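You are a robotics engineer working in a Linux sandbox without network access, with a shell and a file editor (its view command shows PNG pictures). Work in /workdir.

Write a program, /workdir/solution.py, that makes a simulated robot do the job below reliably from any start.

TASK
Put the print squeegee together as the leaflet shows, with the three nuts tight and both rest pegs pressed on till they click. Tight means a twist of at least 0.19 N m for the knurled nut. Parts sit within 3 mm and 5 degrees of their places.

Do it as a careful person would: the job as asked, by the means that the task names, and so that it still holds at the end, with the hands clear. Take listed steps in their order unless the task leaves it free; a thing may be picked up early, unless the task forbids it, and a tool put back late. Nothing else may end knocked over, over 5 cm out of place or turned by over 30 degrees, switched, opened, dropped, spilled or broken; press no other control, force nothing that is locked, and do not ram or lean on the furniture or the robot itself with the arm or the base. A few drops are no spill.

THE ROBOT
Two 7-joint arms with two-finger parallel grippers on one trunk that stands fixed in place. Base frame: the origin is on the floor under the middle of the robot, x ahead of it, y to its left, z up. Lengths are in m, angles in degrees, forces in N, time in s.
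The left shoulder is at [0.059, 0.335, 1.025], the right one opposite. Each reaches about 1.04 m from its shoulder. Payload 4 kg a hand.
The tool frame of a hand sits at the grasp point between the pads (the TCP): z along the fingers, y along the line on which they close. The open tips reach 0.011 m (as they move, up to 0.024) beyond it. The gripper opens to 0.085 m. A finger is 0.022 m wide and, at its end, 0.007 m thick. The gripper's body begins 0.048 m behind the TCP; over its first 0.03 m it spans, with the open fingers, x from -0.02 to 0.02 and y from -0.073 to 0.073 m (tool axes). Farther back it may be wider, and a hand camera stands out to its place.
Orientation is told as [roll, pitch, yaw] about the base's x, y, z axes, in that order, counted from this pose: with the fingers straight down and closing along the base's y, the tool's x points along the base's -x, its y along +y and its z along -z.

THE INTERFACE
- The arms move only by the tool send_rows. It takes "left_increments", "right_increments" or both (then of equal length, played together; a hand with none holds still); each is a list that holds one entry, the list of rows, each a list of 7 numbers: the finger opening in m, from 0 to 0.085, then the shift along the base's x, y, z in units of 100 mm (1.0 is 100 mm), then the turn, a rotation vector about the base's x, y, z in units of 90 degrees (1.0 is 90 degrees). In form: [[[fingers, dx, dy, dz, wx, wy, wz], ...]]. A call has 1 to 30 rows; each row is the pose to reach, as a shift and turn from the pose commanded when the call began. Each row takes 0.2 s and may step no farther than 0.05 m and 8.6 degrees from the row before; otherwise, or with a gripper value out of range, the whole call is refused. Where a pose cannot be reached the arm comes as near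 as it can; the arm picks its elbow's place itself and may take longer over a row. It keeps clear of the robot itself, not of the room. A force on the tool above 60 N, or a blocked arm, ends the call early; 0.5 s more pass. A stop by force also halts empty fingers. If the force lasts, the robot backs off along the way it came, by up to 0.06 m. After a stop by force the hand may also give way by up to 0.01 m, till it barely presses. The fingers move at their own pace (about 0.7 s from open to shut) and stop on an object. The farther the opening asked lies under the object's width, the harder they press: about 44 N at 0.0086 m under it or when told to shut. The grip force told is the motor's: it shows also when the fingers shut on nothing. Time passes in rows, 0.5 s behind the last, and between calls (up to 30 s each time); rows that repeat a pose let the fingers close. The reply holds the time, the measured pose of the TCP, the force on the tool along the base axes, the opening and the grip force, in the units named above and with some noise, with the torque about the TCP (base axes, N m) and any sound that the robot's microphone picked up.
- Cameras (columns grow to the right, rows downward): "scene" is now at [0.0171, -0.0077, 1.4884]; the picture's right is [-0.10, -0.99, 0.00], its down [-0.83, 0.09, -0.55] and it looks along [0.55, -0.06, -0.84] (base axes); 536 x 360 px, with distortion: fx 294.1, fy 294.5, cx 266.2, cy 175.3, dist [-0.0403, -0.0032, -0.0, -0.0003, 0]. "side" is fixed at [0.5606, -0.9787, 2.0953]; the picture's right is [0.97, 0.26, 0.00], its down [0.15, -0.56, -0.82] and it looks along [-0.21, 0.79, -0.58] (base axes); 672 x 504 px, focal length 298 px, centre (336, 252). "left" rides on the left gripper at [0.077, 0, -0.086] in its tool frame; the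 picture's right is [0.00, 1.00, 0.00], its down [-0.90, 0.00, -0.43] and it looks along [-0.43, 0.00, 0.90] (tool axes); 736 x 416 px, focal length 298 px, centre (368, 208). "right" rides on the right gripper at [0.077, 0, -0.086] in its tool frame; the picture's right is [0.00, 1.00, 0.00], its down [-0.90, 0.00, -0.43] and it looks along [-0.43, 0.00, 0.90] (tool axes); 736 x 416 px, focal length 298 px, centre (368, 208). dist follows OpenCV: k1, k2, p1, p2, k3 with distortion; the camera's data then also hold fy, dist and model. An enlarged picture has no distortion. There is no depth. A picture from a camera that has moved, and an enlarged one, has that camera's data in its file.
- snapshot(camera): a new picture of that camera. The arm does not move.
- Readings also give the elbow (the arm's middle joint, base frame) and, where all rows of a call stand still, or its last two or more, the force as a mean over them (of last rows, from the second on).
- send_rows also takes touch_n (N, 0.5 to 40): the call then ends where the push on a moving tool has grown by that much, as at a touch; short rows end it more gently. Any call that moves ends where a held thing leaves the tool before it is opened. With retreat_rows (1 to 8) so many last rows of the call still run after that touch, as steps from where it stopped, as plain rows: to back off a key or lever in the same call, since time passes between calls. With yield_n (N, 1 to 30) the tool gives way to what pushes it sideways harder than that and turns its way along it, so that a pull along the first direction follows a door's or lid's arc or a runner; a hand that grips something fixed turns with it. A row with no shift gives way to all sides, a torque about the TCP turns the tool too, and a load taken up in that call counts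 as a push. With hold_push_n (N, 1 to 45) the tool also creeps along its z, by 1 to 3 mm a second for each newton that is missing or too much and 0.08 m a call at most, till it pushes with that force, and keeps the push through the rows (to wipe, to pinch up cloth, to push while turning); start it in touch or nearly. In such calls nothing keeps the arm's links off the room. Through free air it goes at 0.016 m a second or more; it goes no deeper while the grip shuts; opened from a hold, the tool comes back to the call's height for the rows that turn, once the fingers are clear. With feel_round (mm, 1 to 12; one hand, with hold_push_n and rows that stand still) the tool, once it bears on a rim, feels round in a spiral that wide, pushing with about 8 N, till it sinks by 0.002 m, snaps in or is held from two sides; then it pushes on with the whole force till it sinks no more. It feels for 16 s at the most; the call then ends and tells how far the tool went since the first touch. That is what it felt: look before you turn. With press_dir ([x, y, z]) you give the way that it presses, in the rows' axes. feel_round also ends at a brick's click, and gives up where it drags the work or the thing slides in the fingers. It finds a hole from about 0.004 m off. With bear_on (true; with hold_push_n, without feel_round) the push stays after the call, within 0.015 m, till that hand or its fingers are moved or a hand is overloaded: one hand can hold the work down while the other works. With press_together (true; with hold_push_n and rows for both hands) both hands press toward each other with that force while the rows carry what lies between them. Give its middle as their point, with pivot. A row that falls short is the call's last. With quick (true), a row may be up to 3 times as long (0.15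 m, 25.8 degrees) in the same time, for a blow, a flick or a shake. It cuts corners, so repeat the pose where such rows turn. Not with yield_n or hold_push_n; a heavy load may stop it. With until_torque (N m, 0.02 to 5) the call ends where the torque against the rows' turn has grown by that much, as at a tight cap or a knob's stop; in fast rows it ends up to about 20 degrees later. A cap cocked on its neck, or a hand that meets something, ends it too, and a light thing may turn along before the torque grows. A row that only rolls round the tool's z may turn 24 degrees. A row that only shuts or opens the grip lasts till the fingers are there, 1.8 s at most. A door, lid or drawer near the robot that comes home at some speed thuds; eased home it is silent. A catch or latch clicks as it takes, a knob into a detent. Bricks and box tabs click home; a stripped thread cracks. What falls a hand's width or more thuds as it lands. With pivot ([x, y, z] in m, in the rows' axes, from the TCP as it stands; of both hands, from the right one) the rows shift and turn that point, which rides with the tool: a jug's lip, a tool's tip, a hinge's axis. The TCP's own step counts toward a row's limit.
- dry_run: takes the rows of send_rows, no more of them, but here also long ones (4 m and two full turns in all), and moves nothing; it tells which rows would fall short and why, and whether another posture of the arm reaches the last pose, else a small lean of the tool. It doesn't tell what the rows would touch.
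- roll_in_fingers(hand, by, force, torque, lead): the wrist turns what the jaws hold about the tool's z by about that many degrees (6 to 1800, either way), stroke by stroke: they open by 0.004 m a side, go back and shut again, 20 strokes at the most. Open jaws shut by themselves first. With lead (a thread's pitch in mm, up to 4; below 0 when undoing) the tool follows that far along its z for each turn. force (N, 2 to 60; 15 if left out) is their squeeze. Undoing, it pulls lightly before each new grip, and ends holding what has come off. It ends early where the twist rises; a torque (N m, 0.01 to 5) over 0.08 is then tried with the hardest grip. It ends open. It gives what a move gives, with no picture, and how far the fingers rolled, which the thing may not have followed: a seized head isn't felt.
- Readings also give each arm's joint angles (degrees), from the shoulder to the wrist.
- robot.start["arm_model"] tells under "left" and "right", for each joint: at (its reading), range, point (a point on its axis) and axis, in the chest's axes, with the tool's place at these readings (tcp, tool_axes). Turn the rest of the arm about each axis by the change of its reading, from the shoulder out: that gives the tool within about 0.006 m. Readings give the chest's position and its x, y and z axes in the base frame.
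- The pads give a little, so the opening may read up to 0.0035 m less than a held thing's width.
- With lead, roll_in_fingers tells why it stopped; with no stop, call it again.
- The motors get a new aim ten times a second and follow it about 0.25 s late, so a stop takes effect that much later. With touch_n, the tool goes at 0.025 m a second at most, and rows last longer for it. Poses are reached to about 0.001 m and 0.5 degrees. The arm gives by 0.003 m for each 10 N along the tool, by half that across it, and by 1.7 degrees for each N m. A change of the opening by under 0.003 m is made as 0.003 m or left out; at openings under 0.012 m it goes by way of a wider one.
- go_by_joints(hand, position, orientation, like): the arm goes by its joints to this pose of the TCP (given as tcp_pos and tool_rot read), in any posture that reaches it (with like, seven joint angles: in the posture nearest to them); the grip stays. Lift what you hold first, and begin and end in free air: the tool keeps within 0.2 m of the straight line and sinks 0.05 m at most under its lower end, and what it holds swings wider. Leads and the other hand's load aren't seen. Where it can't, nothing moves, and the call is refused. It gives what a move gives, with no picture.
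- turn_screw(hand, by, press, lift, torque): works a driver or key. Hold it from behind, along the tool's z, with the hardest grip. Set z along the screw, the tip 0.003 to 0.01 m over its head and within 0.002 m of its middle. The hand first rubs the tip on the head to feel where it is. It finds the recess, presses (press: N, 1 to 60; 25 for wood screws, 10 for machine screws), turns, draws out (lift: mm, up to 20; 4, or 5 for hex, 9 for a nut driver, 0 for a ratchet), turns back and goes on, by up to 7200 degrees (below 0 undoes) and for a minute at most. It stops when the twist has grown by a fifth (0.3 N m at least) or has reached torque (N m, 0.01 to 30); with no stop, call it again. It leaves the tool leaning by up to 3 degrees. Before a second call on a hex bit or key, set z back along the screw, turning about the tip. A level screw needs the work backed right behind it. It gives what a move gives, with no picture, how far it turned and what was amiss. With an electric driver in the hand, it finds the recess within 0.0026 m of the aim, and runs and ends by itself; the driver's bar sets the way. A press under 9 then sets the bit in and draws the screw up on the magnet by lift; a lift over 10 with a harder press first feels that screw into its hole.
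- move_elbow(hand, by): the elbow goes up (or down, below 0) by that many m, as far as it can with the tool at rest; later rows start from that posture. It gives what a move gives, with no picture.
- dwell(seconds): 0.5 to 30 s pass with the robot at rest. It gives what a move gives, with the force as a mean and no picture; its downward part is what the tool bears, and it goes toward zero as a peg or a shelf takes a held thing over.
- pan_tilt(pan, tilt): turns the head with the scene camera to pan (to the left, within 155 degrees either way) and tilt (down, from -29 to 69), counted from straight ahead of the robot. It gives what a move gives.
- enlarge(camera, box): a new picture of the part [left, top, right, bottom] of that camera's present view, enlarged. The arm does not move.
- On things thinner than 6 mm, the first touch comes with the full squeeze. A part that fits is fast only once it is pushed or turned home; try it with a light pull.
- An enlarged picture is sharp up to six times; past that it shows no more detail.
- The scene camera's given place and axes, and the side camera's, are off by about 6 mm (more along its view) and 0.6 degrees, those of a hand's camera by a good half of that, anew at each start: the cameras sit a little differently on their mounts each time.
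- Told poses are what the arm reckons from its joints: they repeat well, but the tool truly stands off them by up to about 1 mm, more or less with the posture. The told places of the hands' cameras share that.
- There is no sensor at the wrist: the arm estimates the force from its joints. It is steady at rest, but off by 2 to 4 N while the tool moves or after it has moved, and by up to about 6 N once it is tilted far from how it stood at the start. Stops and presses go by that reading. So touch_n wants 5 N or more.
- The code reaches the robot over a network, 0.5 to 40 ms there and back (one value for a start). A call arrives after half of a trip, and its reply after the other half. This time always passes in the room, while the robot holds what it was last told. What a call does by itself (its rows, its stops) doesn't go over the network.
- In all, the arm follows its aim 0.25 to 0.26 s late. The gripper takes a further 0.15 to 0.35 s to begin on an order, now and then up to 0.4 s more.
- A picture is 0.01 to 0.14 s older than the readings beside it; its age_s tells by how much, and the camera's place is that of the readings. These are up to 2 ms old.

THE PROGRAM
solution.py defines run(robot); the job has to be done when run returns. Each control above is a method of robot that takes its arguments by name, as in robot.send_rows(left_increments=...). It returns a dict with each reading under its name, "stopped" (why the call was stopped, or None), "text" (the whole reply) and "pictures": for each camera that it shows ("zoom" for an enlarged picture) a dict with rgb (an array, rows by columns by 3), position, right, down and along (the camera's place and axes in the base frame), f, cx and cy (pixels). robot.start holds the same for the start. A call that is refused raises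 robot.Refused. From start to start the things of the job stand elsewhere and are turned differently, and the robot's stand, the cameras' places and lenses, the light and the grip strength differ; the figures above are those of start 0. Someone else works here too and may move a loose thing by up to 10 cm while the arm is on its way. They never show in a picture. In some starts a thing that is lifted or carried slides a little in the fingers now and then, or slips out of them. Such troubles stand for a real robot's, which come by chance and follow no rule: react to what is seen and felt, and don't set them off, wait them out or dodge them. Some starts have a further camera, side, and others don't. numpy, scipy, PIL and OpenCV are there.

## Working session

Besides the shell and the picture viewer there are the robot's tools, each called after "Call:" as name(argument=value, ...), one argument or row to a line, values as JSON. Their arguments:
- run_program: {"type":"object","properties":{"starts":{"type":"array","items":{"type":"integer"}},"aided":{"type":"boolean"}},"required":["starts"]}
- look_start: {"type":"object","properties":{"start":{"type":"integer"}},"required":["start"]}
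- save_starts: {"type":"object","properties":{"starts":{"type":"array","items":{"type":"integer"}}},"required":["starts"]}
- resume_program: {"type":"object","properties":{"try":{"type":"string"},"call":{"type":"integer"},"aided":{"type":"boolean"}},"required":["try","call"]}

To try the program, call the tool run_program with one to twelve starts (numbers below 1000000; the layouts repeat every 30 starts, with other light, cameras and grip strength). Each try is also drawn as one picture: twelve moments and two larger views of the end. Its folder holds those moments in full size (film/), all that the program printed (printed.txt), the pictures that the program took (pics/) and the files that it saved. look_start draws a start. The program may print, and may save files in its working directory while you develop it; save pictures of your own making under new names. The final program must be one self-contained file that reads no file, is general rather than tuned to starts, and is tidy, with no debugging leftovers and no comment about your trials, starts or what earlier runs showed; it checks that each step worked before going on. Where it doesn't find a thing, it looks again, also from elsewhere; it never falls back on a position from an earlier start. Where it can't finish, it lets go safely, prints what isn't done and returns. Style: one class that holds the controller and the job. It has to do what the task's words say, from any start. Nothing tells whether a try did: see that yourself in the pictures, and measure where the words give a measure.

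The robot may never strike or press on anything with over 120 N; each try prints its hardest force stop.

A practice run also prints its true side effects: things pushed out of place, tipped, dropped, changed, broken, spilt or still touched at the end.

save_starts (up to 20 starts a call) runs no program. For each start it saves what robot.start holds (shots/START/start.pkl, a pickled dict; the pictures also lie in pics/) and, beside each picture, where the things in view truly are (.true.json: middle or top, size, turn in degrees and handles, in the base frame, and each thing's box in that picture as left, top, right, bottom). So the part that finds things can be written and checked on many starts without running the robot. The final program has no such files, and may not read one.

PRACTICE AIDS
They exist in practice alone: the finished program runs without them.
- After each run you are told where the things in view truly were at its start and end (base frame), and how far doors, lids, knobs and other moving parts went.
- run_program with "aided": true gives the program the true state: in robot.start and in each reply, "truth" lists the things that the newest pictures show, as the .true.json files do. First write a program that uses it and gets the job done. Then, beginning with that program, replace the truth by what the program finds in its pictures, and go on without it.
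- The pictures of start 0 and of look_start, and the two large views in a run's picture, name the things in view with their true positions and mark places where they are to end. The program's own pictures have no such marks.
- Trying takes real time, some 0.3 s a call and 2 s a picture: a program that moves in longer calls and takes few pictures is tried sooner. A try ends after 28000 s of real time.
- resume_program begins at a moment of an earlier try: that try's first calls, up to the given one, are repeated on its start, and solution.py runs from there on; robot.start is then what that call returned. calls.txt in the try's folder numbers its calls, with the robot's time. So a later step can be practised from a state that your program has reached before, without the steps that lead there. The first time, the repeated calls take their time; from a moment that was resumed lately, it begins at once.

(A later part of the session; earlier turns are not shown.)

```bash
cd /workdir; cat src/4_find.py src/5_handle.py
```

```text
    # ---------------------------------------------------------------- finding the parts

    def plan_view(self, view, height, cell):
        """The picture as seen from straight above on a level plane, rows along x; and which cells it shows."""
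        xs, ys = (np.arange(low, high, cell) for low, high in WORK_AREA)
        pixels = self.project(view, corners(xs, ys, [height])).reshape(len(xs), len(ys), 2)
        return self.sample(view.rgb, pixels), self.in_sight(view, pixels)

    def covered(self, view, names, margin):
        """A copy of the view in which these parts are marked as hiding what is behind them."""
        view = SimpleNamespace(**{**vars(view), "hidden": view.hidden.copy()})
        for name in names:
            self.hide(view, self.parts[name], [self.extent(name, margin)] if name != "leaflet" else self.part_boxes(name))
        return view

    def plate_patches(self, view, name, height):
        """Patches that may be this plate, the likeliest first."""
        width = self.width_of(name) + 5
        rated = [(abs(np.log(patch.length / 255)) * 3 + abs(np.log(patch.width / width))
                  + abs(np.log(patch.area / (250 * width))), patch)
                 for patch in self.patches(view, COLOUR_OF[name], height)
                 if patch.area > 2000 and all(low < v < high for v, (low, high) in zip(patch.middle, WORK_AREA))]
        return [patch for rating, patch in sorted(rated, key=lambda pair: pair[0]) if rating < 1.6]

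    def find_table(self, view):
        """The table's height, from how large the rubber looks."""
        level = view.camera[2, 3] - 750
        for patch in self.plate_patches(view, "rubber", level):
            top = view.camera[2, 3] - 750 * 254 / patch.length
            self.table = top - REST_TOP - PLATES["rubber"].thick
            return True
        return False

    def find_plate(self, name, view):
        outline, top = self.plate_outline(name), self.table + REST_TOP + PLATES[name].thick
        for patch in self.plate_patches(view, name, top):
            guesses = [frame(patch.middle, patch.yaw + turn) @ frame((0, -np.mean(PLATES[name].y), 0)) for turn in (0, 180)]
            near = self.look(view.source, place(guesses[0], self.extent(name, 25)))
            found, match = max((self.fit([near], outline, self.search(near, outline, guess, 8, 2), (8, 8, 10, 0.1, 0.1, 3))
                                for guess in guesses), key=lambda fit: fit[1])
            self.note("inspect", name, match, near, found, found)
            if match > 0.4:
                self.parts[name] = found
                if name not in self.handled:
                    self.parts["rest of " + name] = raised(found, self.table - found[2, 3])
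                return True
        return False

    def find_leaflet(self, view):
        """Looks for the white sheet that leans back behind the parts."""
        white = cv2.GaussianBlur(self.balanced(view.rgb).min(2), (0, 0), 1)
        border = np.array([(x, 0, 0, 0, 1) for x in range(-200, 201, 16)]
                          + [(x, 0, z, -np.sign(x), 0) for x in (-210, 210) for z in range(12, 190, 12)], float)
        inward = np.c_[border[:, 3], 0 * border[:, 3], border[:, 4]]
        probes = np.vstack([border[:, :3] + 4 * inward, border[:, :3] - 5 * inward])
        shifts = corners(np.arange(500, 1000, 6), np.arange(-350, 400, 6), [self.table])
        best = (0.35, None)
        for yaw in np.arange(-75, 76, 2.5):
            pose = frame(yaw=yaw) @ nudge((0, 0, 0, -LEAFLET_LEAN, 0, 0))
            pixels = self.project(view, place(pose, probes) + shifts[:, None])
            inside, outside = np.split(self.sample(white, pixels), 2, axis=1)
            seen = np.logical_and(*np.split(self.in_sight(view, pixels), 2, axis=1))
            scores = (np.tanh(8 * (inside - np.maximum(outside, 0.9))) * seen).mean(1)
            if scores.max() > best[0]:
                best = (scores.max(), frame(shifts[scores.argmax()]) @ pose)
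        self.note("leaflet", best[0])
        if best[1] is not None:
            self.parts["leaflet"] = best[1]
        return best[1] is not None

    def tube_guesses(self, view):
        """Poses at which a grey rectangle as large as the top of the handle's tube shows, the likeliest first."""
        cell = 2.0
        image, seen = self.plan_view(view, self.table + TUBE_TOP, cell)
        image = self.balanced(image)
        coloured = (np.ptp(image, axis=2) > 0.25) | ~seen
        layers = np.dstack([image, coloured]).astype(np.float32)
        middle = np.array(seen.shape[::-1]) / 2
        length, width = round(HALF_LENGTH / cell), round(np.ptp(TUBE_Y) / 2 / cell)
        found = []
        for yaw in np.arange(0, 180, 2.5):
            turn = cv2.getRotationMatrix2D(middle, -yaw, 1)
            turned = cv2.warpAffine(layers, turn, seen.shape[::-1], borderValue=(1, 1, 1, 1))
            across, along = (norm(cv2.Sobel(turned[..., :3].copy(), -1, *order), axis=2) for order in ((1, 0), (0, 1)))
            sides = cv2.blur(np.tanh(np.maximum(across - along, 0)), (2, 2 * length))
            ends = cv2.blur(np.tanh(np.maximum(along - across, 0) / 2), (2 * width, 3))
            score = sum(np.roll(sides, sign * width, 1) + 1.5 * np.roll(ends, sign * length, 0) for sign in (-1, 1))
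            score -= 8 * cv2.blur(turned[..., 3], (2 * width - 4, 2 * length))
            row, column = np.unravel_index(score.argmax(), score.shape)
            y, x = cv2.invertAffineTransform(turn) @ (column, row, 1) * cell
            found.append((score.max(), np.array([WORK_AREA[0][0] + x, WORK_AREA[1][0] + y, self.table]), yaw))
        guesses = []
        for score, middle, yaw in sorted(found, key=lambda guess: -guess[0]):
            if all(norm(middle - other[:3, 3]) > 40 for other in guesses):
                guesses.append(frame(middle, yaw))
        return guesses[:3]

    def find_handle(self, view):
        for tube in self.tube_guesses(self.covered(view, {"leaflet"} & set(self.parts), 0)):
            near = self.look(view.source, place(tube, corners((-150, 150), (-70, 70), (0, PIN_TOP))))
            guesses = [tube @ frame(yaw=turn) @ frame((0, aside - np.mean(TUBE_Y), 0)) for turn in (0, 180) for aside in (-15, 0, 15)]
            fits = [self.fit([near], self.handle_outline, self.search(near, self.handle_outline, guess, 10, 2.5), FREEDOM["handle"])
                    for guess in guesses]
            found, match = max(fits, key=lambda fit: fit[1])
            self.note("inspect", "handle", match, near, found, found); self.note("  ", np.round([f[1] for f in fits], 2).tolist())
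            if match > 0.55:
                self.parts["handle"] = found
                return True
        return False

    def map_table(self, view):
        """Maps how much bare table there is round each place, counting the parts' own places as bare."""
        view = self.covered(view, {"leaflet"} & set(self.parts), 0)
        image, seen = self.plan_view(view, self.table, MAP_CELL)
        image = self.balanced(image)
        change = cv2.morphologyEx(image, cv2.MORPH_GRADIENT, np.ones((3, 3))).max(2)
        plain = seen & (change < 0.09) & (np.ptp(image, axis=2) < 0.2) & (image.mean(2) > 0.6)
        labels = cv2.connectedComponents(cv2.erode(plain.astype(np.uint8), np.ones((3, 3))), connectivity=4)[1]
        under, beside = (seen & ~self.plan_view(self.covered(view, names, margin), self.table, MAP_CELL)[1]
                         for names, margin in ((set(self.parts) - {"leaflet"}, 18), (["handle"], 45)))
        top = np.isin(labels, labels[beside & (labels > 0)]) | beside
        hull = cv2.convexHull(cv2.findNonZero(top.astype(np.uint8)))
        self.table_top = cv2.fillConvexPoly(np.zeros(top.shape, np.uint8), hull, 1)
        self.bare = MAP_CELL * cv2.distanceTransform(self.table_top & (plain | under), cv2.DIST_L2, 5)
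        taken = (self.table_top & seen & ~plain & ~under).astype(np.uint8)
        self.clutter = cv2.morphologyEx(taken, cv2.MORPH_CLOSE, np.ones((9, 9)))

    @staticmethod
    def on_map(chart, points):
        cells = np.round((np.asarray(points)[..., :2] - np.array(WORK_AREA)[:, 0]) / MAP_CELL).astype(int)
        cells = np.clip(cells, 0, np.array(chart.shape) - 1)
        return chart[cells[..., 0], cells[..., 1]]

    def round_guesses(self, view, kind):
        """Places where a loose nut or peg may lie, each with how unlikely that is."""
        view = self.covered(view, {"leaflet"} & set(self.parts), 0)
        tint = np.ptp(self.balanced(view.rgb), axis=2)
        handle, guesses = self.parts["handle"], []
        for x, y in POSTS[kind]:
            if (kind, x) in self.fitted:
                self.hide(view, handle @ frame((x, y, SEATS[kind])), [self.extent(kind, 3)])
        for patch in self.patches(view, COLOUR_OF[kind], self.table + 9):
            distance = norm(patch.middle - handle[:3, 3])
            if 200 < patch.area < 1500 and patch.length < 60 and distance < 480:
                halo = self.project(view, self.ring(patch.middle, patch.length / 2 + 7, 40)[:, :3])
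                crowded = np.mean(self.sample(tint, halo[None]) > 0.2)
                solid = patch.area / (patch.length * patch.width)
                doubt = (abs(np.log(patch.area / ROUND_AREA[kind])) + max(patch.length / patch.width - 1.4, 0)
                         + 3 * max(0.7 - solid, 0) + 1.5 * crowded + max(distance - 300, 0) / 200
                         + sum(norm(patch.middle - decoy) < 20 for decoy in self.decoys))
                self.note("   guess", kind, patch.middle[:2].round(), round(patch.area), round(patch.length), round(patch.width), solid, float(crowded), float(doubt))
                guesses.append((doubt, patch.middle))
        return guesses

    def overviews(self):
        """Pictures of the work area: from the head, then from each hand held high over it."""
        for hand in HANDS:
            self.park(hand)
        if "scene" not in self.mount:
            self.ask("pan_tilt", pan=-3, tilt=50)
            self.lens["scene"] = self.ask("snapshot", camera="scene")["pictures"]["scene"]
            self.mount["scene"] = self.told_camera(self.lens["scene"])
        level = self.table or self.mount["scene"][2, 3] - 750
        yield self.look("scene", corners((260, 980), (-330, 330), [level]))
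        for hand, (x, y) in itertools.product(HANDS[::-1], ((400, 120), (620, 200))):
            self.use(hand)
            self.jaws[hand] = WIDE_OPEN
            self.move(hand, stance((x, SIDE[hand] * y, self.shoulder[hand][2] + 40), 0, 5), 40)
            yield self.look(hand)

    def survey(self):
        """Finds the handle, the leaflet and all parts that are still loose."""
        plates = [name for name in PLATES if name not in self.fitted]
        wanted = {kind: sum((kind, x) not in self.fitted for x, _ in POSTS[kind]) for kind in SHAPES}
        guesses, found = {kind: [] for kind in SHAPES}, set()
        for view in self.overviews():
            if self.table is None and not self.find_table(view):
                continue
            for name, find in (("leaflet", self.find_leaflet), ("handle", self.find_handle),
                               *((name, partial(self.find_plate, name)) for name in plates)):
                if name not in found and find(view):
                    found.add(name)
            if "handle" not in found:
                continue
            self.parts = {name: pose for name, pose in self.parts.items() if kind_of(name) not in SHAPES}
            for kind in SHAPES:
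                guesses[kind] = sorted(guesses[kind] + self.round_guesses(view, kind), key=lambda guess: guess[0])
                chosen = []
                for doubt, middle in guesses[kind]:
                    if doubt < 2.5 and len(chosen) < wanted[kind] and all(norm(middle - other) > 19 for other in chosen):
                        self.parts[f"{kind} {len(chosen) + 1}"] = self.on_table(kind, frame(tilt=90 * (kind == "peg")), middle)
                        chosen.append(middle)
                        if len(chosen) == wanted[kind] and doubt < 1.2:
                            found.add(kind)
            if self.bare is None:
                self.map_table(view)
            if found >= {"leaflet", "handle", *plates, *(kind for kind in SHAPES if wanted[kind])}:
                break
        self.note("survey", found, {n: p[:3, 3].round().tolist() for n, p in self.parts.items()})
        for name in ("handle", *plates):
            self.require(name in found, f"the {name} is nowhere to be seen")

    def calibration_poses(self, hand, target):
        """Poses of the hand that show the target from directions as different as can be."""
        body, obstacles = self.hand_points(WIDE_OPEN), self.obstacles()
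        poses = []
        for yaw, tilt in itertools.product(range(-180, 180, 20), (-20, 0, 15, 30)):
            pose = stance((0, 0, 0), yaw, tilt)
            pose[:3, 3] = target - place(pose @ self.mount[hand], (0, 0, 240))
            if self.strain(hand, pose) < 0 and self.clearance(place(pose, body), obstacles) > 30:
                poses.append(pose)
        chosen = poses[:1]
        while len(chosen) < min(8, len(poses)):
            chosen.append(max(poses, key=lambda pose: min(norm(difference(pose, other)[1] * (2, 2, 1)) for other in chosen)))
        return sorted(chosen, key=lambda pose: -SIDE[hand] * self.arm_shape(hand, pose)[2], reverse=True)

    def calibrate(self, hand):
        """Finds how the hand's camera truly sits, from views of the rubber. Tells whether they agree."""
        outline, rubber, sightings = self.plate_outline("rubber"), self.parts["rubber"], []
        for pose in self.calibration_poses(hand, place(rubber, (0, -11, 0))):
            self.travel(hand, pose)
            view = self.look(hand, place(rubber, corners((-140, 140), (-50, 30), (0,))))
            seen = self.search(view, outline, rubber, 24, 4, 2)
            seen, match = self.fit([view], outline, seen, (8, 8, 10, 2, 2, 3), (4, 3, 2, 1, 0.7))
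            if match > 0.8:
                sightings.append((view, seen))
        if len(sightings) < 5:
            return False
        marks = np.array([(-90, 0, 0), (0, 0, 0), (90, 0, 0), (-60, -36, 0), (60, -36, 0)])

        def errors(unknowns):
            points = place(frame(unknowns[6:9], unknowns[9]), marks)
            gaps = [unknowns[:6] / (20, 20, 20, 2, 2, 2)]
            for view, seen in sightings:
                true = SimpleNamespace(camera=view.told @ nudge(unknowns[:6]), f=view.f, centre=view.centre)
                scale = norm(seen[:3, 3] - view.camera[:3, 3]) / view.f
                gaps.append(scale * (self.project(true, points) - self.project(view, place(seen, marks))).ravel())
            return np.concatenate(gaps)

        best = least_squares(errors, np.r_[np.zeros(6), rubber[:3, 3], heading(rubber)])
        if np.sqrt(np.mean(best.fun ** 2)) > 0.5:
            return False
        self.mount_error[hand] = nudge(best.x[:6])
        self.parts["rubber"] = frame(best.x[6:9], best.x[9])
        return True

    def prepare(self):
        """Looks round, and sets the three cameras right by the rubber."""
        self.survey()
        for hand in HANDS:
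            if hand not in self.calibrated:
                self.use(hand)
                self.require(self.calibrate(hand), f"the {hand} camera's views of the rubber do not agree")
                self.calibrated.add(hand)
        rubber = self.parts["rubber"]
        self.table = rubber[2, 3] - REST_TOP - PLATES["rubber"].thick
        view = next(self.overviews())
        if self.find_plate("rubber", view) and norm(self.parts["rubber"][:3, 3] - rubber[:3, 3]) < 35:
            error = frame(rubber[:3, 3] - self.parts["rubber"][:3, 3])
            self.mount_error["scene"] = inverse(view.told) @ error @ view.camera
        self.bare = None
        self.survey()

    # ---------------------------------------------------------------- taking and putting

    def width_of(self, name):
        kind = kind_of(name)
        if kind == "handle":
            return TUBE_Y[1] - (PLATES["bar"].y[0] if "bar" in self.fitted else TUBE_Y[0])
        return np.ptp(PLATES[kind].y) if kind in PLATES else 2 * SHAPES[kind][1][0]

    def grip(self, name, point, yaw, tilt, depth):
        """Pose of a hand whose pads bear on a part round this point, with their lowest edge that far below it."""
        sin, cos = np.sin(np.radians(abs(tilt))), np.cos(np.radians(tilt))
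        across = min(FINGER_WIDTH, depth / max(sin, 1e-6))
        behind = (2 * depth - across * sin) / (2 * cos)
        middle = (np.sign(tilt) * (across - FINGER_WIDTH) / 2, 0, self.tip_reach(self.width_of(name)) - behind)
        return stance(point, yaw, tilt) @ frame(np.negative(middle))

    def tip_height(self, pose, opening):
        tips = corners((-FINGER_WIDTH / 2, FINGER_WIDTH / 2), (-opening / 2, opening / 2), [self.tip_reach(opening)])
        return place(pose, tips)[:, 2].min()

    def room_at(self, pose, opening, without=()):
        """How clear of other things the hand is at this pose and just above it."""
        body, obstacles = self.hand_points(opening), self.obstacles(without)
        return min(self.clearance(place(raised(pose, height), body), obstacles) for height in (0, 30, 60))

    def look_past(self, hand, points):
        """A picture of these points in which the part in the hand is marked as hiding them."""
        view = self.look(hand, points)
        if self.held[hand]:
            self.hide(view, self.pose(hand) @ self.held[hand].pose, [self.extent(self.held[hand].name, 1)])
        return view

    def inspect(self, hand, name, near, span=12, focus=None):
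        """Measures the handle or a plate from close above the pose at which the hand is to work."""
        pose, outline = self.parts[name], self.outline_of(name)
        marks = outline(place(inverse(pose) @ raised(near, 60) @ self.mount[hand], (0, 0, 0)))[:, :3]
        if focus is not None:
            marks = np.vstack([marks, np.repeat(focus, len(marks) // 4, axis=0)])
        self.travel(hand, self.viewpoint(hand, near, place(pose, marks), (45, 70, 100)))
        view = self.look_past(hand, place(pose, self.extent(name, span + 4)))
        found, match = self.fit([view], outline, self.search(view, outline, pose, span, 4), FREEDOM[name])
        self.note("inspect", name, match, view, found, pose)
        self.require(match > 0.6, f"the {name} is not where it was seen")
        self.parts[name] = found

    def pick(self, hand, name, tool, spare):
        """Takes a part with the hand at this pose and lifts it a little."""
        width = self.width_of(name)
        self.jaws[hand] = width + spare
        self.travel(hand, raised(tool, 20))
        self.settle(hand, raised(tool, 20))
        self.require(self.lower_to(hand, tool[2, 3], pace=3) < 2, f"the fingers met something over the {name}")
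        if abs(self.set_jaws(hand, 0) - width + 1) > 3.5:
            self.set_jaws(hand, max(self.opening(hand), width) + 8)
            raise RuntimeError(f"the fingers missed the {name}")
        self.note("gripped", name, self.opening(hand), self.now[hand + "_finger_force"])
        if kind_of(name) in SHAPES:
            jaw_line = self.pose(hand)[:3, 1] @ self.parts[name][:3, :3]
            self.parts[name] = self.parts[name] @ frame(yaw=np.degrees(np.arctan2(-jaw_line[0], jaw_line[1])))
        self.held[hand] = SimpleNamespace(name=name, pose=inverse(self.pose(hand)) @ self.parts[name])
        self.handled.add(name)
        self.lift(hand, 25)
        self.check_hold(hand)

    def check_hold(self, hand):
        name = self.held[hand].name
        if abs(self.opening(hand) - self.width_of(name) + 1) > 3.5:
            self.held[hand] = None
            raise RuntimeError(f"the {name} slipped out of the fingers")

    def measure_hold(self, hand):
        """Measures how the held part lies in the fingers."""
        self.check_hold(hand)
        held = self.held[hand]
        pose, outline = self.pose(hand) @ held.pose, self.outline_of(held.name)
        view = self.look(hand, place(pose, self.extent(held.name, 10)))
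        freedom = (5, 2, 3, 0.5, 3, 1) if held.name in PLATES else (4, 2, 3, 0.5, 5, 0)
        found, match = self.fit([view], outline, pose, freedom, (4, 3, 2, 1, 0.7, 0.7))
        self.note("hold", held.name, match, view, found, pose)
        self.require(match > 0.6, f"the {held.name} has shifted in the fingers")
        held.pose = inverse(self.pose(hand)) @ found

    def set_down(self, hand, target, measure=True):
        """Sets the held part down at this pose, and lets go once it bears on something."""
        held = self.held[hand]
        self.travel(hand, raised(target @ inverse(held.pose), 20))
        if measure:
            self.measure_hold(hand)
        tool = target @ inverse(held.pose)
        self.settle(hand, raised(tool, 10))
        gap = self.lower_to(hand, tool[2, 3] - 9, 6, 1.5) - 9
        self.note("set down", gap)
        self.check_hold(hand)
        self.require(abs(gap) < 5 or not measure, f"the {held.name} did not meet the table")
        self.release(hand)

    def press_on(self, hand, point, yaw, force):
        """Presses on a point with the shut fingertips. Returns how far above the point they came to rest."""
        tool = stance(point + (0, 0, self.tip_reach(0)), yaw)
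        self.jaws[hand] = 0
        self.travel(hand, raised(tool, 22))
        self.settle(hand, raised(tool, 22))
        self.lower_to(hand, tool[2, 3] - 4, 7)
        reply = self.send(hand, [((0, 0, 0), (0, 0, 0))] * 8, hold_push_n=force)
        gap = self.pose(hand)[2, 3] - tool[2, 3]
        self.note("pressed", gap, self.now[hand + "_ft_force"], reply.get("heard"))
        self.lift(hand, 35)
        return gap

    def release(self, hand, spare=8):
        held = self.held[hand]
        self.parts[held.name] = self.pose(hand) @ held.pose
        self.set_jaws(hand, self.width_of(held.name) + spare)
        self.held[hand] = None
        self.lift(hand, 30)

    # ---------------------------------------------------------------- the rubber and the bar

    def plan_plate(self, name):
        """The hand, its pose on the plate and the plate's pose on the handle that strain the arm least."""
        plate, width, options = PLATES[name], self.width_of(name), []
        depth = plate.thick - 1.2
        for hand, yaw, tilt, offset, turn in itertools.product(
                HANDS, (0, 180), range(-24, 33, 8), (15, 35, -10), (0, 180) if name == "bar" else (0,)):
            grip = frame((0, np.mean(plate.y), 0), yaw) @ self.grip(name, (-offset, 0, 0), 0, tilt, depth)
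            seat = frame((0, 0, TUBE_TOP + depth + 1), turn)
            poses = (self.parts[name] @ grip, self.parts["handle"] @ seat @ grip)
            strain = max(self.strain(hand, raised(pose, height)) for pose in poses for height in (0, 60))
            swing = abs(self.arm_shape(hand, poses[0])[2] - self.arm_shape(hand, poses[1])[2])
            cost = 3 * max(strain + 8, 0) + abs(tilt) - tilt / 3 + abs(offset - 15) / 2 + swing / 15
            options.append((cost, strain, hand, grip, seat, poses))
        for cost, strain, hand, grip, seat, poses in sorted(options, key=lambda option: option[0]):
            if strain < 8 and min(self.room_at(poses[0], width + 14, (name, "rest of " + name)),
                                  self.room_at(poses[1], width + 8, (name, "handle"))) > 4:
                return hand, grip, seat
        raise RuntimeError(f"no hand can take the {name} to the handle")

    def lay_plate(self, name):
        """Takes the plate, lowers it till the studs are well into its holes, and lets it slide down them."""
        hand, grip, seat = self.plan_plate(name)
        self.note("plan", name, hand, p6(grip @ FINGERS_DOWN))
        self.use(hand)
        self.jaws[hand] = WIDE_OPEN
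        self.inspect(hand, name, self.parts[name] @ grip)
        self.pick(hand, name, self.parts[name] @ grip, 14)
        self.measure_hold(hand)

        def lowest():
            tool = self.parts["handle"] @ seat @ inverse(self.held[hand].pose)
            return raised(tool, self.parts["handle"][2, 3] + TUBE_TOP + 1 - self.tip_height(tool, self.width_of(name)))

        for _ in range(4):
            self.inspect(hand, "handle", lowest())
            self.travel(hand, raised(lowest(), 14))
            self.measure_hold(hand)
            tool = lowest()
            self.settle(hand, raised(tool, 12))
            self.note("aim", difference(self.pose(hand), raised(tool, 12)))
            self.lower_to(hand, tool[2, 3], pace=1.5)
            self.check_hold(hand)
            underside = (self.pose(hand) @ self.held[hand].pose)[2, 3] - PLATES[name].thick
            self.note("in by", self.parts["handle"][2, 3] + STUD_TOP - underside)
            if underside < self.parts["handle"][2, 3] + STUD_TOP - 2.8:
                self.release(hand)
                self.fitted.add(name)
                self.parts[name] = self.parts["handle"] @ frame((0, 0, PLATES[name].seat), heading(seat))
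                return hand, tool
            self.lift(hand, 20)
        raise RuntimeError(f"the {name} does not go over the studs")

    def fit_plate(self, name):
        hand, tool = self.lay_plate(name)
        plate = PLATES[name]
        try:
            for _ in range(3):
                self.inspect(hand, name, tool, 4)
                ends = place(inverse(self.parts["handle"]) @ self.parts[name], [(x, 0, 0) for x in STUDS[::2]])
                self.note("seat", ends.round(1).tolist())
                off = np.abs(ends) - (STUDS[2], 0, plate.seat)
                self.require(np.abs(off[:, :2]).max() < 2.5, f"the {name} is not on the studs")
                if off[:, 2].max() < 2.5:
                    del self.parts[name]
                    return
                point = place(self.parts["handle"], (ends[off[:, 2].argmax(), 0] / 2, -4, plate.seat))
                presser = min(HANDS, key=lambda other: self.effort(other, stance(point, heading(tool))) + 20 * (other != hand))
                self.use(presser)
                self.press_on(presser, point, heading(tool), 15)
                self.use(hand)
            raise RuntimeError(f"the {name} sticks on the studs")
        except RuntimeError:
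            self.fitted.remove(name)
            raise
```

```bash
cd /workdir; cat src/6_round.py src/7_fit.py src/8_job.py
```

```text
    # ---------------------------------------------------------------- readying the nuts and pegs

    def on_table(self, name, pose, spot):
        """The pose shifted so that the part rests on the table with its middle over the spot."""
        body = place(pose, self.turned(SHAPES[kind_of(name)]))
        return frame((*(spot[:2] - self.middle(name, pose)[:2]), self.table - body[:, 2].min())) @ pose

    @staticmethod
    def middle(name, pose):
        return place(pose, (0, 0, SHAPES[kind_of(name)][-1][1] / 2))

    def close_view(self, hand, point):
        """A clear pose of the hand that shows a point from near by and from well above."""
        options = []
        for yaw, tilt, distance in itertools.product(range(-180, 180, 30), (-25, -10, 5, 25, 40), (150, 190)):
            pose = stance((0, 0, 0), yaw, tilt)
            pose[:3, 3] = point - place(pose @ self.mount[hand], (0, -0.2 * distance, distance))
            swing = self.arm_shape(hand, pose)[2] / 10
            options.append((self.effort(hand, pose) + self.crowding(pose) + abs(tilt) + distance / 3 + abs(swing), pose))
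        for cost, pose in sorted(options, key=lambda option: option[0]):
            if cost < np.inf and self.room_at(pose, WIDE_OPEN) > 12:
                return pose
        raise RuntimeError("there is no room for a close look")

    def coverage(self, view, mask, kind, pose):
        """The share of a round part's outline that the mask fills, and the share of the mask that it takes."""
        drawn = np.zeros_like(mask)
        cv2.fillConvexPoly(drawn, cv2.convexHull(
            self.project(view, place(pose, self.turned(SHAPES[kind]))).astype(np.int32)), 1)
        both = np.count_nonzero(drawn & mask)
        return both / max(np.count_nonzero(drawn), 1), both / max(np.count_nonzero(mask), 1)

    def inspect_round(self, hand, name):
        """Measures where a nut or peg is, and whether it stands, lies or is upside down."""
        kind, middle, outline = kind_of(name), self.middle(name, self.parts[name]), self.outline_of(name)
        self.use(hand)
        self.jaws[hand] = WIDE_OPEN
        self.travel(hand, self.close_view(hand, middle))
        view = self.look(hand, middle + corners((-32, 32), (-32, 32), (0,)))
        patches = [patch for patch in self.patches(view, COLOUR_OF[kind], middle[2])
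                   if patch.area > 150 and norm(patch.middle - middle) < 25]
        self.require(patches, f"the {name} is not where it was seen")
        self.decoys.append(middle)
        patch = min(patches, key=lambda patch: norm(patch.middle - middle))
        mask = cv2.fillConvexPoly(np.zeros_like(view.hidden), cv2.convexHull(patch.contour), 1)
        lying = [self.on_table(name, frame(yaw=yaw, tilt=90), patch.middle) for yaw in range(0, 360, 15)]
        lying.sort(key=lambda pose: -sum(self.coverage(view, mask, kind, pose)))
        fits = [self.fit([view], outline, pose, (1, 8, 8, 20, 1, 0)) for pose in lying[:6]]
        for tilt in (0, 180):
            pose = self.search(view, outline, self.on_table(name, frame(tilt=tilt), patch.middle), 13, 0)
            fits.append(self.fit([view], outline, pose, (8, 8, 1, 0, 0, 0)))
        found, match = max(fits, key=lambda fit: fit[1] + sum(self.coverage(view, mask, kind, fit[0])))
        self.note("inspect", name, match, view, found, self.parts[name])
        self.note("   fits", np.array([(fit[1], sum(self.coverage(view, mask, kind, fit[0]))) for fit in fits]).T.round(2).tolist())
        self.require(match > 0.55, f"the {name} is hard to make out")
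        self.decoys.pop()
        self.parts[name] = found

    def grips(self, name, pose, tilts):
        """Poses of a hand on a nut or peg, each with its tilt."""
        kind, axis = kind_of(name), pose[:3, 2]
        height, found = SHAPES[kind][-1][1], []
        for tilt in tilts:
            if abs(axis[2]) < 0.7:
                yaws = np.degrees(np.arctan2(axis[1], axis[0])) + np.array([0, 180])
                point = place(pose, (0, 0, TURNING_GRIP if tilt in TURNING_TILTS else height / 2))
                depth = self.width_of(name) / 2 - 1.8
            else:
                yaws = range(-180, 180, 15)
                point = self.middle(name, pose) + (0, 0, height / 2)
                depth = STANDING_GRIP[kind] + min(abs(tilt) / 15, 1.5)
            found += [(self.grip(name, point, yaw, tilt, depth), tilt) for yaw in yaws]
        return found

    def effort(self, hand, pose):
        """Zero where the arm is at ease at and above this pose; infinite where it can't be there."""
        strain = max(self.strain(hand, raised(pose, height)) for height in (0, 60))
        return max(strain + 25, 0) if strain < 5 else np.inf

    def crowding(self, pose):
        """Grows with how much of the hand is over things on the table whose shape is not known."""
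        body = place(pose, corners((-40, 0, 50, 100), (-70, 0, 70), (0, -50, -100, -150)))
        return 60 * self.on_map(self.clutter, body).mean()

    def is_clear(self, name, tool):
        opening = self.width_of(name) + ROUND_SPARE
        low = place(tool, self.hand_points(opening))[:, 2].min() - self.table
        return low > -1 and self.room_at(tool, opening, (name,)) > 1.5

    def upright_grip(self, hand, name):
        """The hand's best pose straight above a part that stands upright, or None."""
        if lean(self.parts[name]) > 20:
            return None
        opening = self.width_of(name) + ROUND_SPARE
        options = [(self.effort(hand, tool) + self.crowding(tool) + abs(self.arm_shape(hand, tool)[2]) / 20, tool)
                   for tool, _ in self.grips(name, self.parts[name], (0,))]
        options = [(cost - 3 * min(self.room_at(tool, opening, (name,)), 10), tool)
                   for cost, tool in options if cost < np.inf and self.is_clear(name, tool)]
        return min(options, key=lambda option: option[0])[1] if options else None

    def free_spots(self, name):
        """Bare places on the table that both hands reach, the best first."""
        places = corners(*(np.arange(low, high, 12) for low, high in WORK_AREA), [self.table])
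        room = self.on_map(self.bare, places)
        for into, half in self.obstacles((name,)) + self.as_obstacles(self.parts["handle"], [FOOTPRINT]):
            room = np.minimum(room, norm(np.maximum(np.abs(place(into, places)) - half, 0), axis=1))
        reach = np.array([norm((places - self.shoulder[hand])[:, :2], axis=1) for hand in HANDS])
        rating = np.minimum(room, 70) - np.abs(reach - 540).max(0) / 6
        spots = []
        for index in np.argsort(-rating):
            if room[index] > 32 and reach[:, index].max() < 690 and all(norm(places[index] - spot) > 40 for spot in spots):
                spots.append(places[index])
        return spots[:6]

    def ways_to_take(self, name, pose, turning, hands=HANDS):
        """Clear ways of taking a part, to carry it as it is or to turn it by a right angle toward upright."""
        ways = []
        for tool, tilt in self.grips(name, pose, TURNING_TILTS if turning else (0, -12, 12, -24, 24, -33, 36, 45)):
            after = tilt - 90 * np.sign(tilt) if turning else tilt
            carried = stance((0, 0, 0), 0, after) @ inverse(tool) @ pose
            if not turning or lean(carried) < lean(pose) - 45:
                cost = abs(tilt) / 2 + self.crowding(tool)
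                ways += [(cost + self.effort(hand, tool), hand, tool, carried) for hand in hands]
        for cost, hand, tool, carried in sorted(ways, key=lambda way: way[0]):
            low = self.tip_height(self.on_table(name, carried, pose[:3, 3]) @ inverse(pose) @ tool, self.width_of(name))
            if cost < np.inf and low > self.table + 1 and self.is_clear(name, tool):
                yield hand, tool, carried

    def place_for(self, hand, name, hold, carried):
        """Where the hand, with this hold on a part, can set it down so that it is upright or can be turned."""
        options = []
        for (rank, spot), yaw in itertools.product(enumerate(self.free_spots(name)), range(0, 360, 20)):
            target = self.on_table(name, frame(yaw=yaw) @ carried, spot)
            tool = target @ inverse(hold)
            swing = self.arm_shape(hand, tool)[2] - self.arm_shape(hand, self.parts[name] @ inverse(hold))[2]
            options.append((self.effort(hand, tool) + 6 * rank + abs(swing) / 15, target, tool))
        for cost, target, tool in sorted(options, key=lambda option: option[0]):
            if cost < np.inf and self.is_clear(name, tool):
                if lean(target) < 20 or any(self.ways_to_take(name, target, True)):
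                    return target
        return None

    def plan_shift(self, name, hands):
        pose = self.parts[name]
        for turning in (True, False) if lean(pose) > 20 else (False,):
            for hand, tool, carried in itertools.islice(self.ways_to_take(name, pose, turning, hands), 5):
                target = self.place_for(hand, name, inverse(tool) @ pose, carried)
                if target is not None:
                    return hand, tool, target
        raise RuntimeError(f"no hand can take the {name} where it lies")

    def shift(self, name):
        """Takes a nut or peg to a free spot, and turns it toward upright on the way if it can."""
        nearest = min(HANDS, key=lambda hand: norm(self.parts[name][:3, 3] - self.shoulder[hand]))
        self.inspect_round(nearest, name)
        hand, tool, target = self.plan_shift(name, HANDS)
        if hand != nearest:
            self.inspect_round(hand, name)
            hand, tool, target = self.plan_shift(name, (hand,))
        self.note("shift", name, hand, lean(self.parts[name]), lean(target), target[:3, 3])
        self.pick(hand, name, tool, ROUND_SPARE)
        self.set_down(hand, target)

    def take_upright(self, hand, kind):
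        """Gets a nut or peg into the hand, upright and on the hand's axis."""
        names = [name for name in self.parts if kind_of(name) == kind]
        self.require(names, f"no {kind} is in sight")
        name = min(names, key=lambda name: norm(self.parts[name][:3, 3] - self.shoulder[hand]))
        for _ in range(7):
            if self.upright_grip(hand, name) is None:
                self.shift(name)
                continue
            self.inspect_round(hand, name)
            tool = self.upright_grip(hand, name)
            if tool is not None:
                self.pick(hand, name, tool, ROUND_SPARE)
                return name
        raise RuntimeError(f"the {name} does not come upright")

    def clear_the_way(self):
        """Moves nuts and pegs that the rubber would cover, or would keep the fingers from."""
        footprint = self.as_obstacles(self.parts["handle"], [FOOTPRINT])
        for name in [name for name in self.parts if kind_of(name) in SHAPES]:
            middle = self.middle(name, self.parts[name])
            beside_rubber = place(inverse(self.parts["handle"]), middle)[1] < FLANGE_Y[1]
            if beside_rubber and self.clearance(middle[None], footprint) < (20 if lean(self.parts[name]) < 20 else 33):
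                self.shift(name)

    # ---------------------------------------------------------------- the nuts and pegs

    def upright_pose(self, hand, point, roll):
        """The hand's pose, straight down with its TCP over a point, at about this roll of the wrist."""
        poses = [stance(point, yaw) for yaw in range(-180, 180, 15)]
        return min(poses, key=lambda pose: abs(self.arm_shape(hand, pose)[2] - roll))

    def post_effort(self, hand, x, y):
        return self.effort(hand, self.upright_pose(hand, place(self.parts["handle"], (x, y, 55)), 0))

    def bring_over(self, hand, x, y, top, roll):
        """Brings the held nut or peg just above a stud or pin. Returns the TCP's height over the part's foot."""
        held = self.held[hand]
        yaw = heading(self.upright_pose(hand, place(self.parts["handle"], (x, y, 55)), roll))

        def over(gap):
            tool = stance(place(self.parts["handle"], (x, y, top + gap)), yaw)
            return tool @ frame(-held.pose[:3, 3])

        focus = corners((x - 9, x + 9), (y - 9, y + 9), (TUBE_TOP, top))
        self.inspect(hand, "handle", over(0), focus=focus)
        view = self.look_past(hand, place(self.parts["handle"], focus))
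        outline = lambda eye: self.post_outline(x, y, TUBE_TOP, top, eye, 0.35)
        found, match = self.fit([view], outline, self.parts["handle"], (1, 1, 0, 0, 0, 0), (1.2, 0.8, 0.5))
        self.note("inspect", "handle", match, view, found, self.parts["handle"])
        if match > 0.6:
            self.parts["handle"] = found
        self.travel(hand, over(10))
        self.measure_hold(hand)
        self.require(lean(stance((0, 0, 0), 0) @ held.pose) < 5 and norm(held.pose[:2, 3]) < 3,
                     f"the {held.name} sits askew in the fingers")
        self.settle(hand, over(5))
        self.note("aim", difference(self.pose(hand), over(5)), "hold", held.pose[:3, 3], np.array(self.arm_shape(hand, self.pose(hand))), self.now[hand + "_joint angles"])
        return held.pose[2, 3]

    def plan_hold(self, holder, x):
        """Pose in which the other hand bears on the handle, clear of the hand that turns the nut on this stud."""
        handle, body = self.parts["handle"], self.hand_points(0)
        swept = self.as_obstacles(handle @ frame((x, 0, SEATS["nut"])), self.part_boxes("turning hand"))
        options = []
        for spot, yaw, tilt in itertools.product((-112, -80, -10, 10, 80, 112), range(-180, 180, 15), (-38, -28, 28, 45)):
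            pose = stance(place(handle, (spot, 36, TUBE_TOP)), yaw, tilt)
            pose = pose @ frame((np.sign(tilt) * FINGER_WIDTH / 2, 0, -self.tip_reach(0)))
            if abs(spot - x) > 90 and self.effort(holder, pose) < np.inf:
                room = min(self.clearance(place(pose, body), swept), 55)
                options.append((self.effort(holder, pose) - room + abs(tilt) / 5, room, pose))
        for _, room, pose in sorted(options, key=lambda option: option[0]):
            if room > 20 and self.room_at(raised(pose, 6), 0) > 4:
                return pose
        return None

    def plan_nut(self, x):
        """The hand that turns the nut on this stud, and the one that holds the handle meanwhile."""
        for worker, holder in sorted((HANDS, HANDS[::-1]), key=lambda pair: self.post_effort(pair[0], x, 0)):
            if self.post_effort(worker, x, 0) < np.inf and self.plan_hold(holder, x) is not None:
                return worker, holder
        raise RuntimeError("the hands have no room at the stud")

    def height_on_post(self, hand, kind, x, y, near):
        """How far above its seat the nut or peg on this post sits."""
        focus = corners((x - 16, x + 16), (y - 16, y + 16), (SEATS[kind], SEATS[kind] + 28))
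        self.jaws[hand] = WIDE_OPEN
        self.inspect(hand, "handle", near, focus=focus)
        handle, outline = self.parts["handle"], self.outline_of(kind)
        view = self.look(hand, place(handle, focus))
        seats = [handle @ frame((x, y, SEATS[kind] + height)) for height in (0, 3, 6, 9)]
        found, match = max((self.fit([view], outline, seat, (0.3, 0.3, 3, 0, 0, 0)) for seat in seats),
                           key=lambda fit: fit[1])
        self.note("inspect", kind, match, view, found, seats[0])
        if match < 0.6:
            self.fitted.remove((kind, x))
            raise RuntimeError(f"the {kind} did not stay on")
        return found[2, 3] - seats[0][2, 3]

    def hold_handle(self, holder, x):
        pose = self.plan_hold(holder, x)
        self.require(pose is not None, "no hand can hold the handle")
        self.parts["turning hand"] = self.parts["handle"] @ frame((x, 0, SEATS["nut"]))
        self.jaws[holder] = 0
        self.travel(holder, raised(pose, 18))
        self.settle(holder, raised(pose, 18))
        short = self.lower_to(holder, pose[2, 3] - 6, 6)
        self.note("hold at", short - 6, np.array(self.arm_shape(holder, self.pose(holder))))
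        self.require(abs(short - 6) < 4.5, "the fingers did not find the handle's top")
        self.send(holder, [((0, 0, 0), (0, 0, 0))] * 5, hold_push_n=12, press_dir=[0, 0, -1], bear_on=True)

    def roll(self, hand, by, **options):
        """Turns the nut between the fingers. Tells whether its twist rose to the torque asked for."""
        reply = self.ask("roll_in_fingers", hand=hand, by=by, lead=PITCH, **options)
        self.note("roll", by, options, R(reply, hand), self.now[hand + "_joint angles"], TR(self, hand))
        self.jaws[hand] = self.opening(hand)
        return "twist" in (reply["stopped"] or ""), reply.get("fingers rolled", 0)

    def start_nut(self, hand, x):
        """Sets a nut on the stud and gives it the first turn."""
        name = self.take_upright(hand, "nut")
        for _ in range(3):
            on_stud = self.bring_over(hand, x, 0, STUD_TOP, 100) + self.parts["handle"][2, 3] + STUD_TOP
            gap = self.lower_to(hand, on_stud - 8, 6, 1) - 8
            self.note("on stud", gap, self.now[hand + "_ft_force"])
            self.check_hold(hand)
            if abs(gap) < 3:
                self.held[hand] = None
                del self.parts[name]
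                self.fitted.add(("nut", x))
                self.roll(hand, 360)
                self.lift(hand, 30)
                self.unwind(hand)
                return
            self.lift(hand, 20)
        raise RuntimeError("the nut does not find the stud")

    def fit_nut(self, x):
        worker, holder = self.plan_nut(x)
        if ("nut", x) not in self.fitted:
            self.start_nut(worker, x)
        self.use(worker)

        def round_nut(height):
            top = place(self.parts["handle"], (x, 0, SEATS["nut"] + height + SHAPES["nut"][-1][1]))
            return self.grip("nut", top, heading(self.upright_pose(worker, top, 100)), 0, STANDING_GRIP["nut"] - 1)

        height = self.height_on_post(worker, "nut", x, 0, round_nut(5))
        tool = round_nut(max(height, 0))
        self.jaws[worker] = self.width_of("nut") + ROUND_SPARE
        self.travel(worker, raised(tool, 20))
        self.settle(worker, raised(tool, 20))
        self.require(self.lower_to(worker, tool[2, 3], pace=3) < 2, "the fingers met something over the nut")
        self.hold_handle(holder, x)
        left, tight = 360 * (height / PITCH + 2.5), False
        while left > 30 and not tight:
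            tight, rolled = self.roll(worker, int(min(left, 1080)), torque=TIGHT_TORQUE)
            left -= max(rolled, 120)
        if tight:
            self.roll(worker, 25, torque=1.3 * TIGHT_TORQUE)
        self.lift(holder, 30)
        self.lift(worker, 30)
        self.park(holder)
        del self.parts["turning hand"]
        self.unwind(worker)
        self.require(self.height_on_post(worker, "nut", x, 0, tool) < 2, "the nut is not down on the bar")
        self.require(tight, "the nut does not come tight")

    def push_peg(self, hand, x):
        """Slides a peg over the pin and pushes it down."""
        name = self.take_upright(hand, "peg")
        for _ in range(3):
            seated = self.bring_over(hand, x, PIN_Y, PIN_TOP, 0) + self.parts["handle"][2, 3] + SEATS["peg"]
            gap = self.lower_to(hand, seated - 4, 7, 1) - 4
            self.note("on pin", gap)
            self.check_hold(hand)
            if -2.5 < gap < 7:
                reply = self.lift(hand, -gap - 6, 1, touch_n=24)
                self.note("pushed", self.pose(hand)[2, 3] - seated, self.now[hand + "_ft_force"], reply.get("heard"))
                self.lift(hand, 4)
                self.release(hand)
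                del self.parts[name]
                self.fitted.add(("peg", x))
                return
            self.lift(hand, 20)
        raise RuntimeError("the peg does not find the pin")

    def fit_peg(self, x):
        hand = min(HANDS, key=lambda hand: self.post_effort(hand, x, PIN_Y))
        if ("peg", x) not in self.fitted:
            self.push_peg(hand, x)
        self.use(hand)
        top = (x, PIN_Y, SEATS["peg"] + SHAPES["peg"][-1][1])
        near = self.upright_pose(hand, place(self.parts["handle"], top), 0)
        self.height_on_post(hand, "peg", x, PIN_Y, near)
        gap = self.press_on(hand, place(self.parts["handle"], top), heading(near), 38)
        self.require(abs(gap) < 2, "the peg is not home")

    # ---------------------------------------------------------------- the job

    def reach_needed(self, handle):
        """How far from the nearer shoulder the farthest stud or pin of a handle at this pose is."""
        posts = place(handle, [(x, y, 0) for kind in POSTS for x, y in POSTS[kind]])[:, :2]
        return np.min([norm(posts - self.shoulder[hand][:2], axis=1) for hand in HANDS], axis=0).max()

    def has_headroom(self, handle):
        if "leaflet" not in self.parts:
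            return True
        sweep = np.vstack([self.ring((x, 0, z), 102, 24)[:, :3] for x in STUDS for z in (125, 220)])
        return self.clearance(place(handle, sweep), self.as_obstacles(self.parts["leaflet"], self.part_boxes("leaflet"))) > 5

    def places_for_handle(self):
        """Free poses for the handle at which the hands reach all its studs and pins, the nearest first."""
        handle, obstacles, body = self.parts["handle"], self.obstacles(("handle",)), self.skin(FOOTPRINT, 10)
        moves = corners(np.arange(-240, 121, 10), np.arange(-200, 201, 10), (0, -10, 10, -20, 20))
        for x, y, yaw in moves[np.argsort(norm(moves * (1, 1, 2), axis=1))]:
            pose = frame((x, y, 0)) @ handle @ frame(yaw=yaw)
            if self.reach_needed(pose) < 698 and self.on_map(self.bare, place(pose, body)).min() > 10:
                if self.clearance(place(pose, body), obstacles) > 10 and self.has_headroom(pose):
                    yield pose

    def draw_handle_near(self):
        """Moves the handle if it lies where the hands can't work on all of it."""
        if self.reach_needed(self.parts["handle"]) < 707 and self.has_headroom(self.parts["handle"]):
            return
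        width, depth = self.width_of("handle"), 6 if self.fitted else 13
        for target in itertools.islice(self.places_for_handle(), 20):
            options = []
            for hand, x, yaw, tilt in itertools.product(HANDS, (-22, 22), (0, 180), (0, -12, 12, 24)):
                grip = self.grip("handle", (x, TUBE_Y[1] - width / 2, TUBE_TOP), yaw, tilt, depth)
                tools = (self.parts["handle"] @ grip, target @ grip)
                if min(self.room_at(tool, width + 12, ("handle",)) for tool in tools) > 2:
                    options.append((sum(self.effort(hand, tool) for tool in tools) + abs(tilt), hand, grip))
            cost, hand, grip = min(options, key=lambda option: option[0], default=(np.inf, None, None))
            if cost < np.inf:
                self.note("draw handle", hand, p6(self.parts["handle"]), p6(target))
                self.use(hand)
                self.jaws[hand] = WIDE_OPEN
                self.inspect(hand, "handle", self.parts["handle"] @ grip)
                self.pick(hand, "handle", self.parts["handle"] @ grip, 12)
                self.set_down(hand, target, measure=False)
                self.inspect(hand, "handle", target @ grip)
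                return
        raise RuntimeError("there is no better place for the handle")

    def let_go(self):
        """Lifts both hands off the work, and puts back whatever they hold."""
        for hand in HANDS:
            if self.table is not None and self.pose(hand)[2, 3] < self.table + 90:
                self.lift(hand, 30)
                self.unwind(hand)
        for hand in HANDS:
            if self.held[hand]:
                self.check_hold(hand)
                self.set_down(hand, self.parts[self.held[hand].name], measure=False)
        for hand in sorted(HANDS, key=lambda hand: self.pose(hand)[2, 2], reverse=True):
            self.park(hand)
            self.parts.pop("turning hand", None)

    def attempt(self, action):
        try:
            action()
        except (RuntimeError, self.robot.Refused) as trouble:
            print("Setback:", trouble)
            self.note("SETBACK", str(trouble), traceback.format_exc().splitlines()[3:-2:3][-3:])
            return False
        return True

    def work_at(self, step, action):
        """Does one step of the leaflet; after a setback, looks round afresh and tries again."""
        def again():
            self.let_go()
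            self.survey()

        for tries in range(8):
            if tries and not self.attempt(again):
                continue
            if self.attempt(action):
                self.done.add(step)
                return True
        return False

    def fit_part(self, step):
        if step == "rubber":
            self.clear_the_way()
        self.draw_handle_near()
        if step in PLATES:
            self.fit_plate(step)
        else:
            {"nut": self.fit_nut, "peg": self.fit_peg}[step[0]](step[1])

    def run(self):
        steps = [*PLATES, *((kind, x) for kind in POSTS for x, _ in POSTS[kind])]
        if any(self.attempt(self.prepare) for _ in range(4)):
            for step in steps:
                self.note("STEP", step if step in PLATES else list(step))
                if not self.work_at(step, partial(self.fit_part, step)):
                    break
        any(self.attempt(self.let_go) for _ in range(3))
        missing = [step if step in PLATES else f"{step[0]} at {step[1]:+.0f} mm" for step in steps if step not in self.done]
        print("Not done: " + ", ".join(missing) if missing else "The squeegee is put together.")


def run(robot):
    SqueegeeJob(robot).run()
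```

```bash
cd /workdir; sed -n 157,190p runs/020_start0/out.txt | cut -c1-230
```

```text
1040.6 STEP ['peg', 45.0]
1049.2 v53_inspect_peg1.jpg match 1.00 change [ 0.75 10.32  9.63 83.45  0.03  0.52] at [542.85  38.21 748.04 176.73  89.48  93.27]
1049.2    fits [[0.84, 0.84, 1.0, 1.0, 0.83, 0.8, 0.5, 0.39], [1.94, 1.94, 1.97, 1.97, 1.94, 1.94, 1.7, 1.71]]
1058.0 v54_inspect_peg1.jpg match 1.00 change [-0.94  0.38 -1.86 -0.35 -0.13  0.04] at [543.02  40.09 748.99 169.05  89.61  85.95]
1058.0    fits [[1.0, 1.0, 0.83, 0.83, 1.0, 1.0, 0.45, 0.37], [1.98, 1.98, 1.95, 1.95, 1.98, 1.98, 1.64, 1.66]]
1058.0 shift peg 1 right 90.38 0.38 [479.93  71.97 739.84]
1067.6 gripped peg 1 17.6 43.7
1081.0 v55_hold_peg1.jpg match 1.00 change [ 1.05  0.47  0.01 -0.03 -0.82  0.  ] at [488.81  73.43 796.16   0.11 -11.7  -14.68]
1084.3 SETBACK the right arm does not reach its aim ['  File "solution.py", line 1048, in set_down', '  File "solution.py", line 244, in settle', '  File "solution.py", line 157, in require']
1099.7    touch 9.63 9.8 [-1.5, -2.1, 3.3] [('heard', 'snap')]
1101.5    touch 9.53 0.1 [-2.2, -2.0, 3.0] [('heard', 'snap')]
1101.5 set down 0.53
1111.8 leaflet 0.54977137
1121.9 v56_inspect_handle.jpg match 0.89 change [-0.  0.  0. -0.  0.  0.] at [651.01 -94.03 739.32   0.    -0.   -45.46]
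1121.9    [0.29, 0.29, 0.29, 0.48, 0.89, 0.88]
1121.9    guess nut [479. -99.] 529 57 14 0.64 0.07 3.08
1121.9    guess nut [517. 264.] 245 36 12 0.59 0.23 3.72
1121.9    guess nut [ 565. -180.] 694 58 16 0.76 0.05 2.38
1121.9    guess nut [622.  84.] 595 45 18 0.74 0.07 1.35
1121.9    guess nut [713.  11.] 618 44 18 0.8 0.07 1.2
1121.9    guess peg [260.  14.] 677 48 24 0.58 0.0 1.68
1121.9    guess peg [544.  27.] 410 22 21 0.89 0.0 0.31
1121.9    guess peg [ 819. -354.] 329 32 17 0.61 0.05 1.4
1121.9 survey {'handle', 'peg', 'leaflet'} {'leaflet': [818.0, 58.0, 740.0], 'handle': [651.0, -94.0, 739.0], 'rest of rubber': [531.0, -134.0, 740.0], 'rest of bar': [669.0, 47.0, 740.0], 'peg 1': [532.0, 27.0, 749.0]}
1127.6 v57_inspect_peg1.jpg match 1.00 change [ 0.76 10.18 10.03 83.1   0.03  0.51] at [542.05  37.63 748.02 176.55  89.49  93.45]
1127.6    fits [[0.84, 0.84, 1.0, 1.0, 0.83, 0.79, 0.5, 0.34], [1.94, 1.94, 1.97, 1.97, 1.94, 1.94, 1.7, 1.54]]
1136.4 v58_inspect_peg1.jpg match 1.00 change [-0.8   0.6  -1.98 -0.27 -0.14  0.04] at [542.4   39.65 748.84 168.91  89.62  86.09]
1136.4    fits [[1.0, 1.0, 0.83, 0.83, 1.0, 1.0, 0.45, 0.37], [1.97, 1.97, 1.95, 1.95, 1.98, 1.98, 1.65, 1.66]]
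1136.4 shift peg 1 right 90.37 0.37 [479.93  71.97 739.84]
1148.8 gripped peg 1 17.6 43.9
1161.9 v59_hold_peg1.jpg match 1.00 change [ 0.25  0.66  0.13 -0.04 -0.85  0.  ] at [489.95  73.93 796.24  -0.14 -12.02 -15.97]
1164.8 SETBACK the right arm does not reach its aim ['  File "solution.py", line 1048, in set_down', '  File "solution.py", line 244, in settle', '  File "solution.py", line 157, in require']
1179.6    touch 9.27 9.5 [0.0, -1.2, 3.5] [('heard', 'snap')]
1181.3    touch 9.17 0.1 [-0.5, -1.8, 2.5] [('heard', 'snap')]
```

```bash
cd /workdir; grep -n " 108[0-4]\.\| 107[0-9]\." runs/020_start0/calls.txt | cut -c1-250; ls runs/020_start0 | head -20; python3 - <<'E'
import pickle
s=pickle.load(open('shots/0/start.pkl','rb'))
m=s['arm_model']['right']
for k in m: print(k,m[k])
E
```

```text
373:373 1074.0 s send_rows
374:374 1078.5 s send_rows
375:375 1079.3 s send_rows
376:376 1080.0 s send_rows
377:377 1081.0 s dwell
378:378 1081.0 s enlarge
379:379 1081.9 s send_rows
380:380 1082.7 s send_rows
381:381 1083.5 s send_rows
382:382 1084.3 s send_rows
calls.txt
film
film.png
out.txt
pics
printed.txt
solution.py
step0.pkl
step1.pkl
step2.pkl
step3.pkl
step4.pkl
step5.pkl
step6.pkl
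v00_inspect_handle.jpg
v00_inspect_handle.pkl
v01_inspect_rubber.jpg
v01_inspect_rubber.pkl
v02_inspect_bar.jpg
v02_inspect_bar.pkl
at [-27.33, 19.76, -66.46, 86.82, 18.07, 85.18, 140.58]
range [[-175.0, 175.0], [-126.0, 126.0], [-175.0, 175.0], [2.0, 145.0], [-175.0, 175.0], [-117.0, 117.0], [-175.0, 175.0]]
point [[0.06, -0.33, -0.1284], [0.0575, -0.3348, 0.0], [0.1178, -0.3731, 0.198], [0.1773, -0.401, 0.398], [0.3341, -0.2644, 0.3827], [0.4156, -0.1973, 0.3739], [0.4156, -0.1969, 0.2065]]
axis [[0.0, 0.0, 1.0], [0.4592, 0.8883, 0.0], [-0.3004, 0.1553, -0.9411], [-0.5831, 0.7509, 0.31], [-0.7703, -0.6323, 0.0827], [-0.6344, 0.773, 0.0009], [-0.0005, -0.0016, 1.0]]
slides [False, False, False, False, False, False, False]
tcp [0.4156, -0.1967, 0.0644]
tool_axes [[-1.0, 0.0008, -0.0005], [0.0008, 1.0, 0.0016], [0.0005, 0.0016, -1.0]]
```

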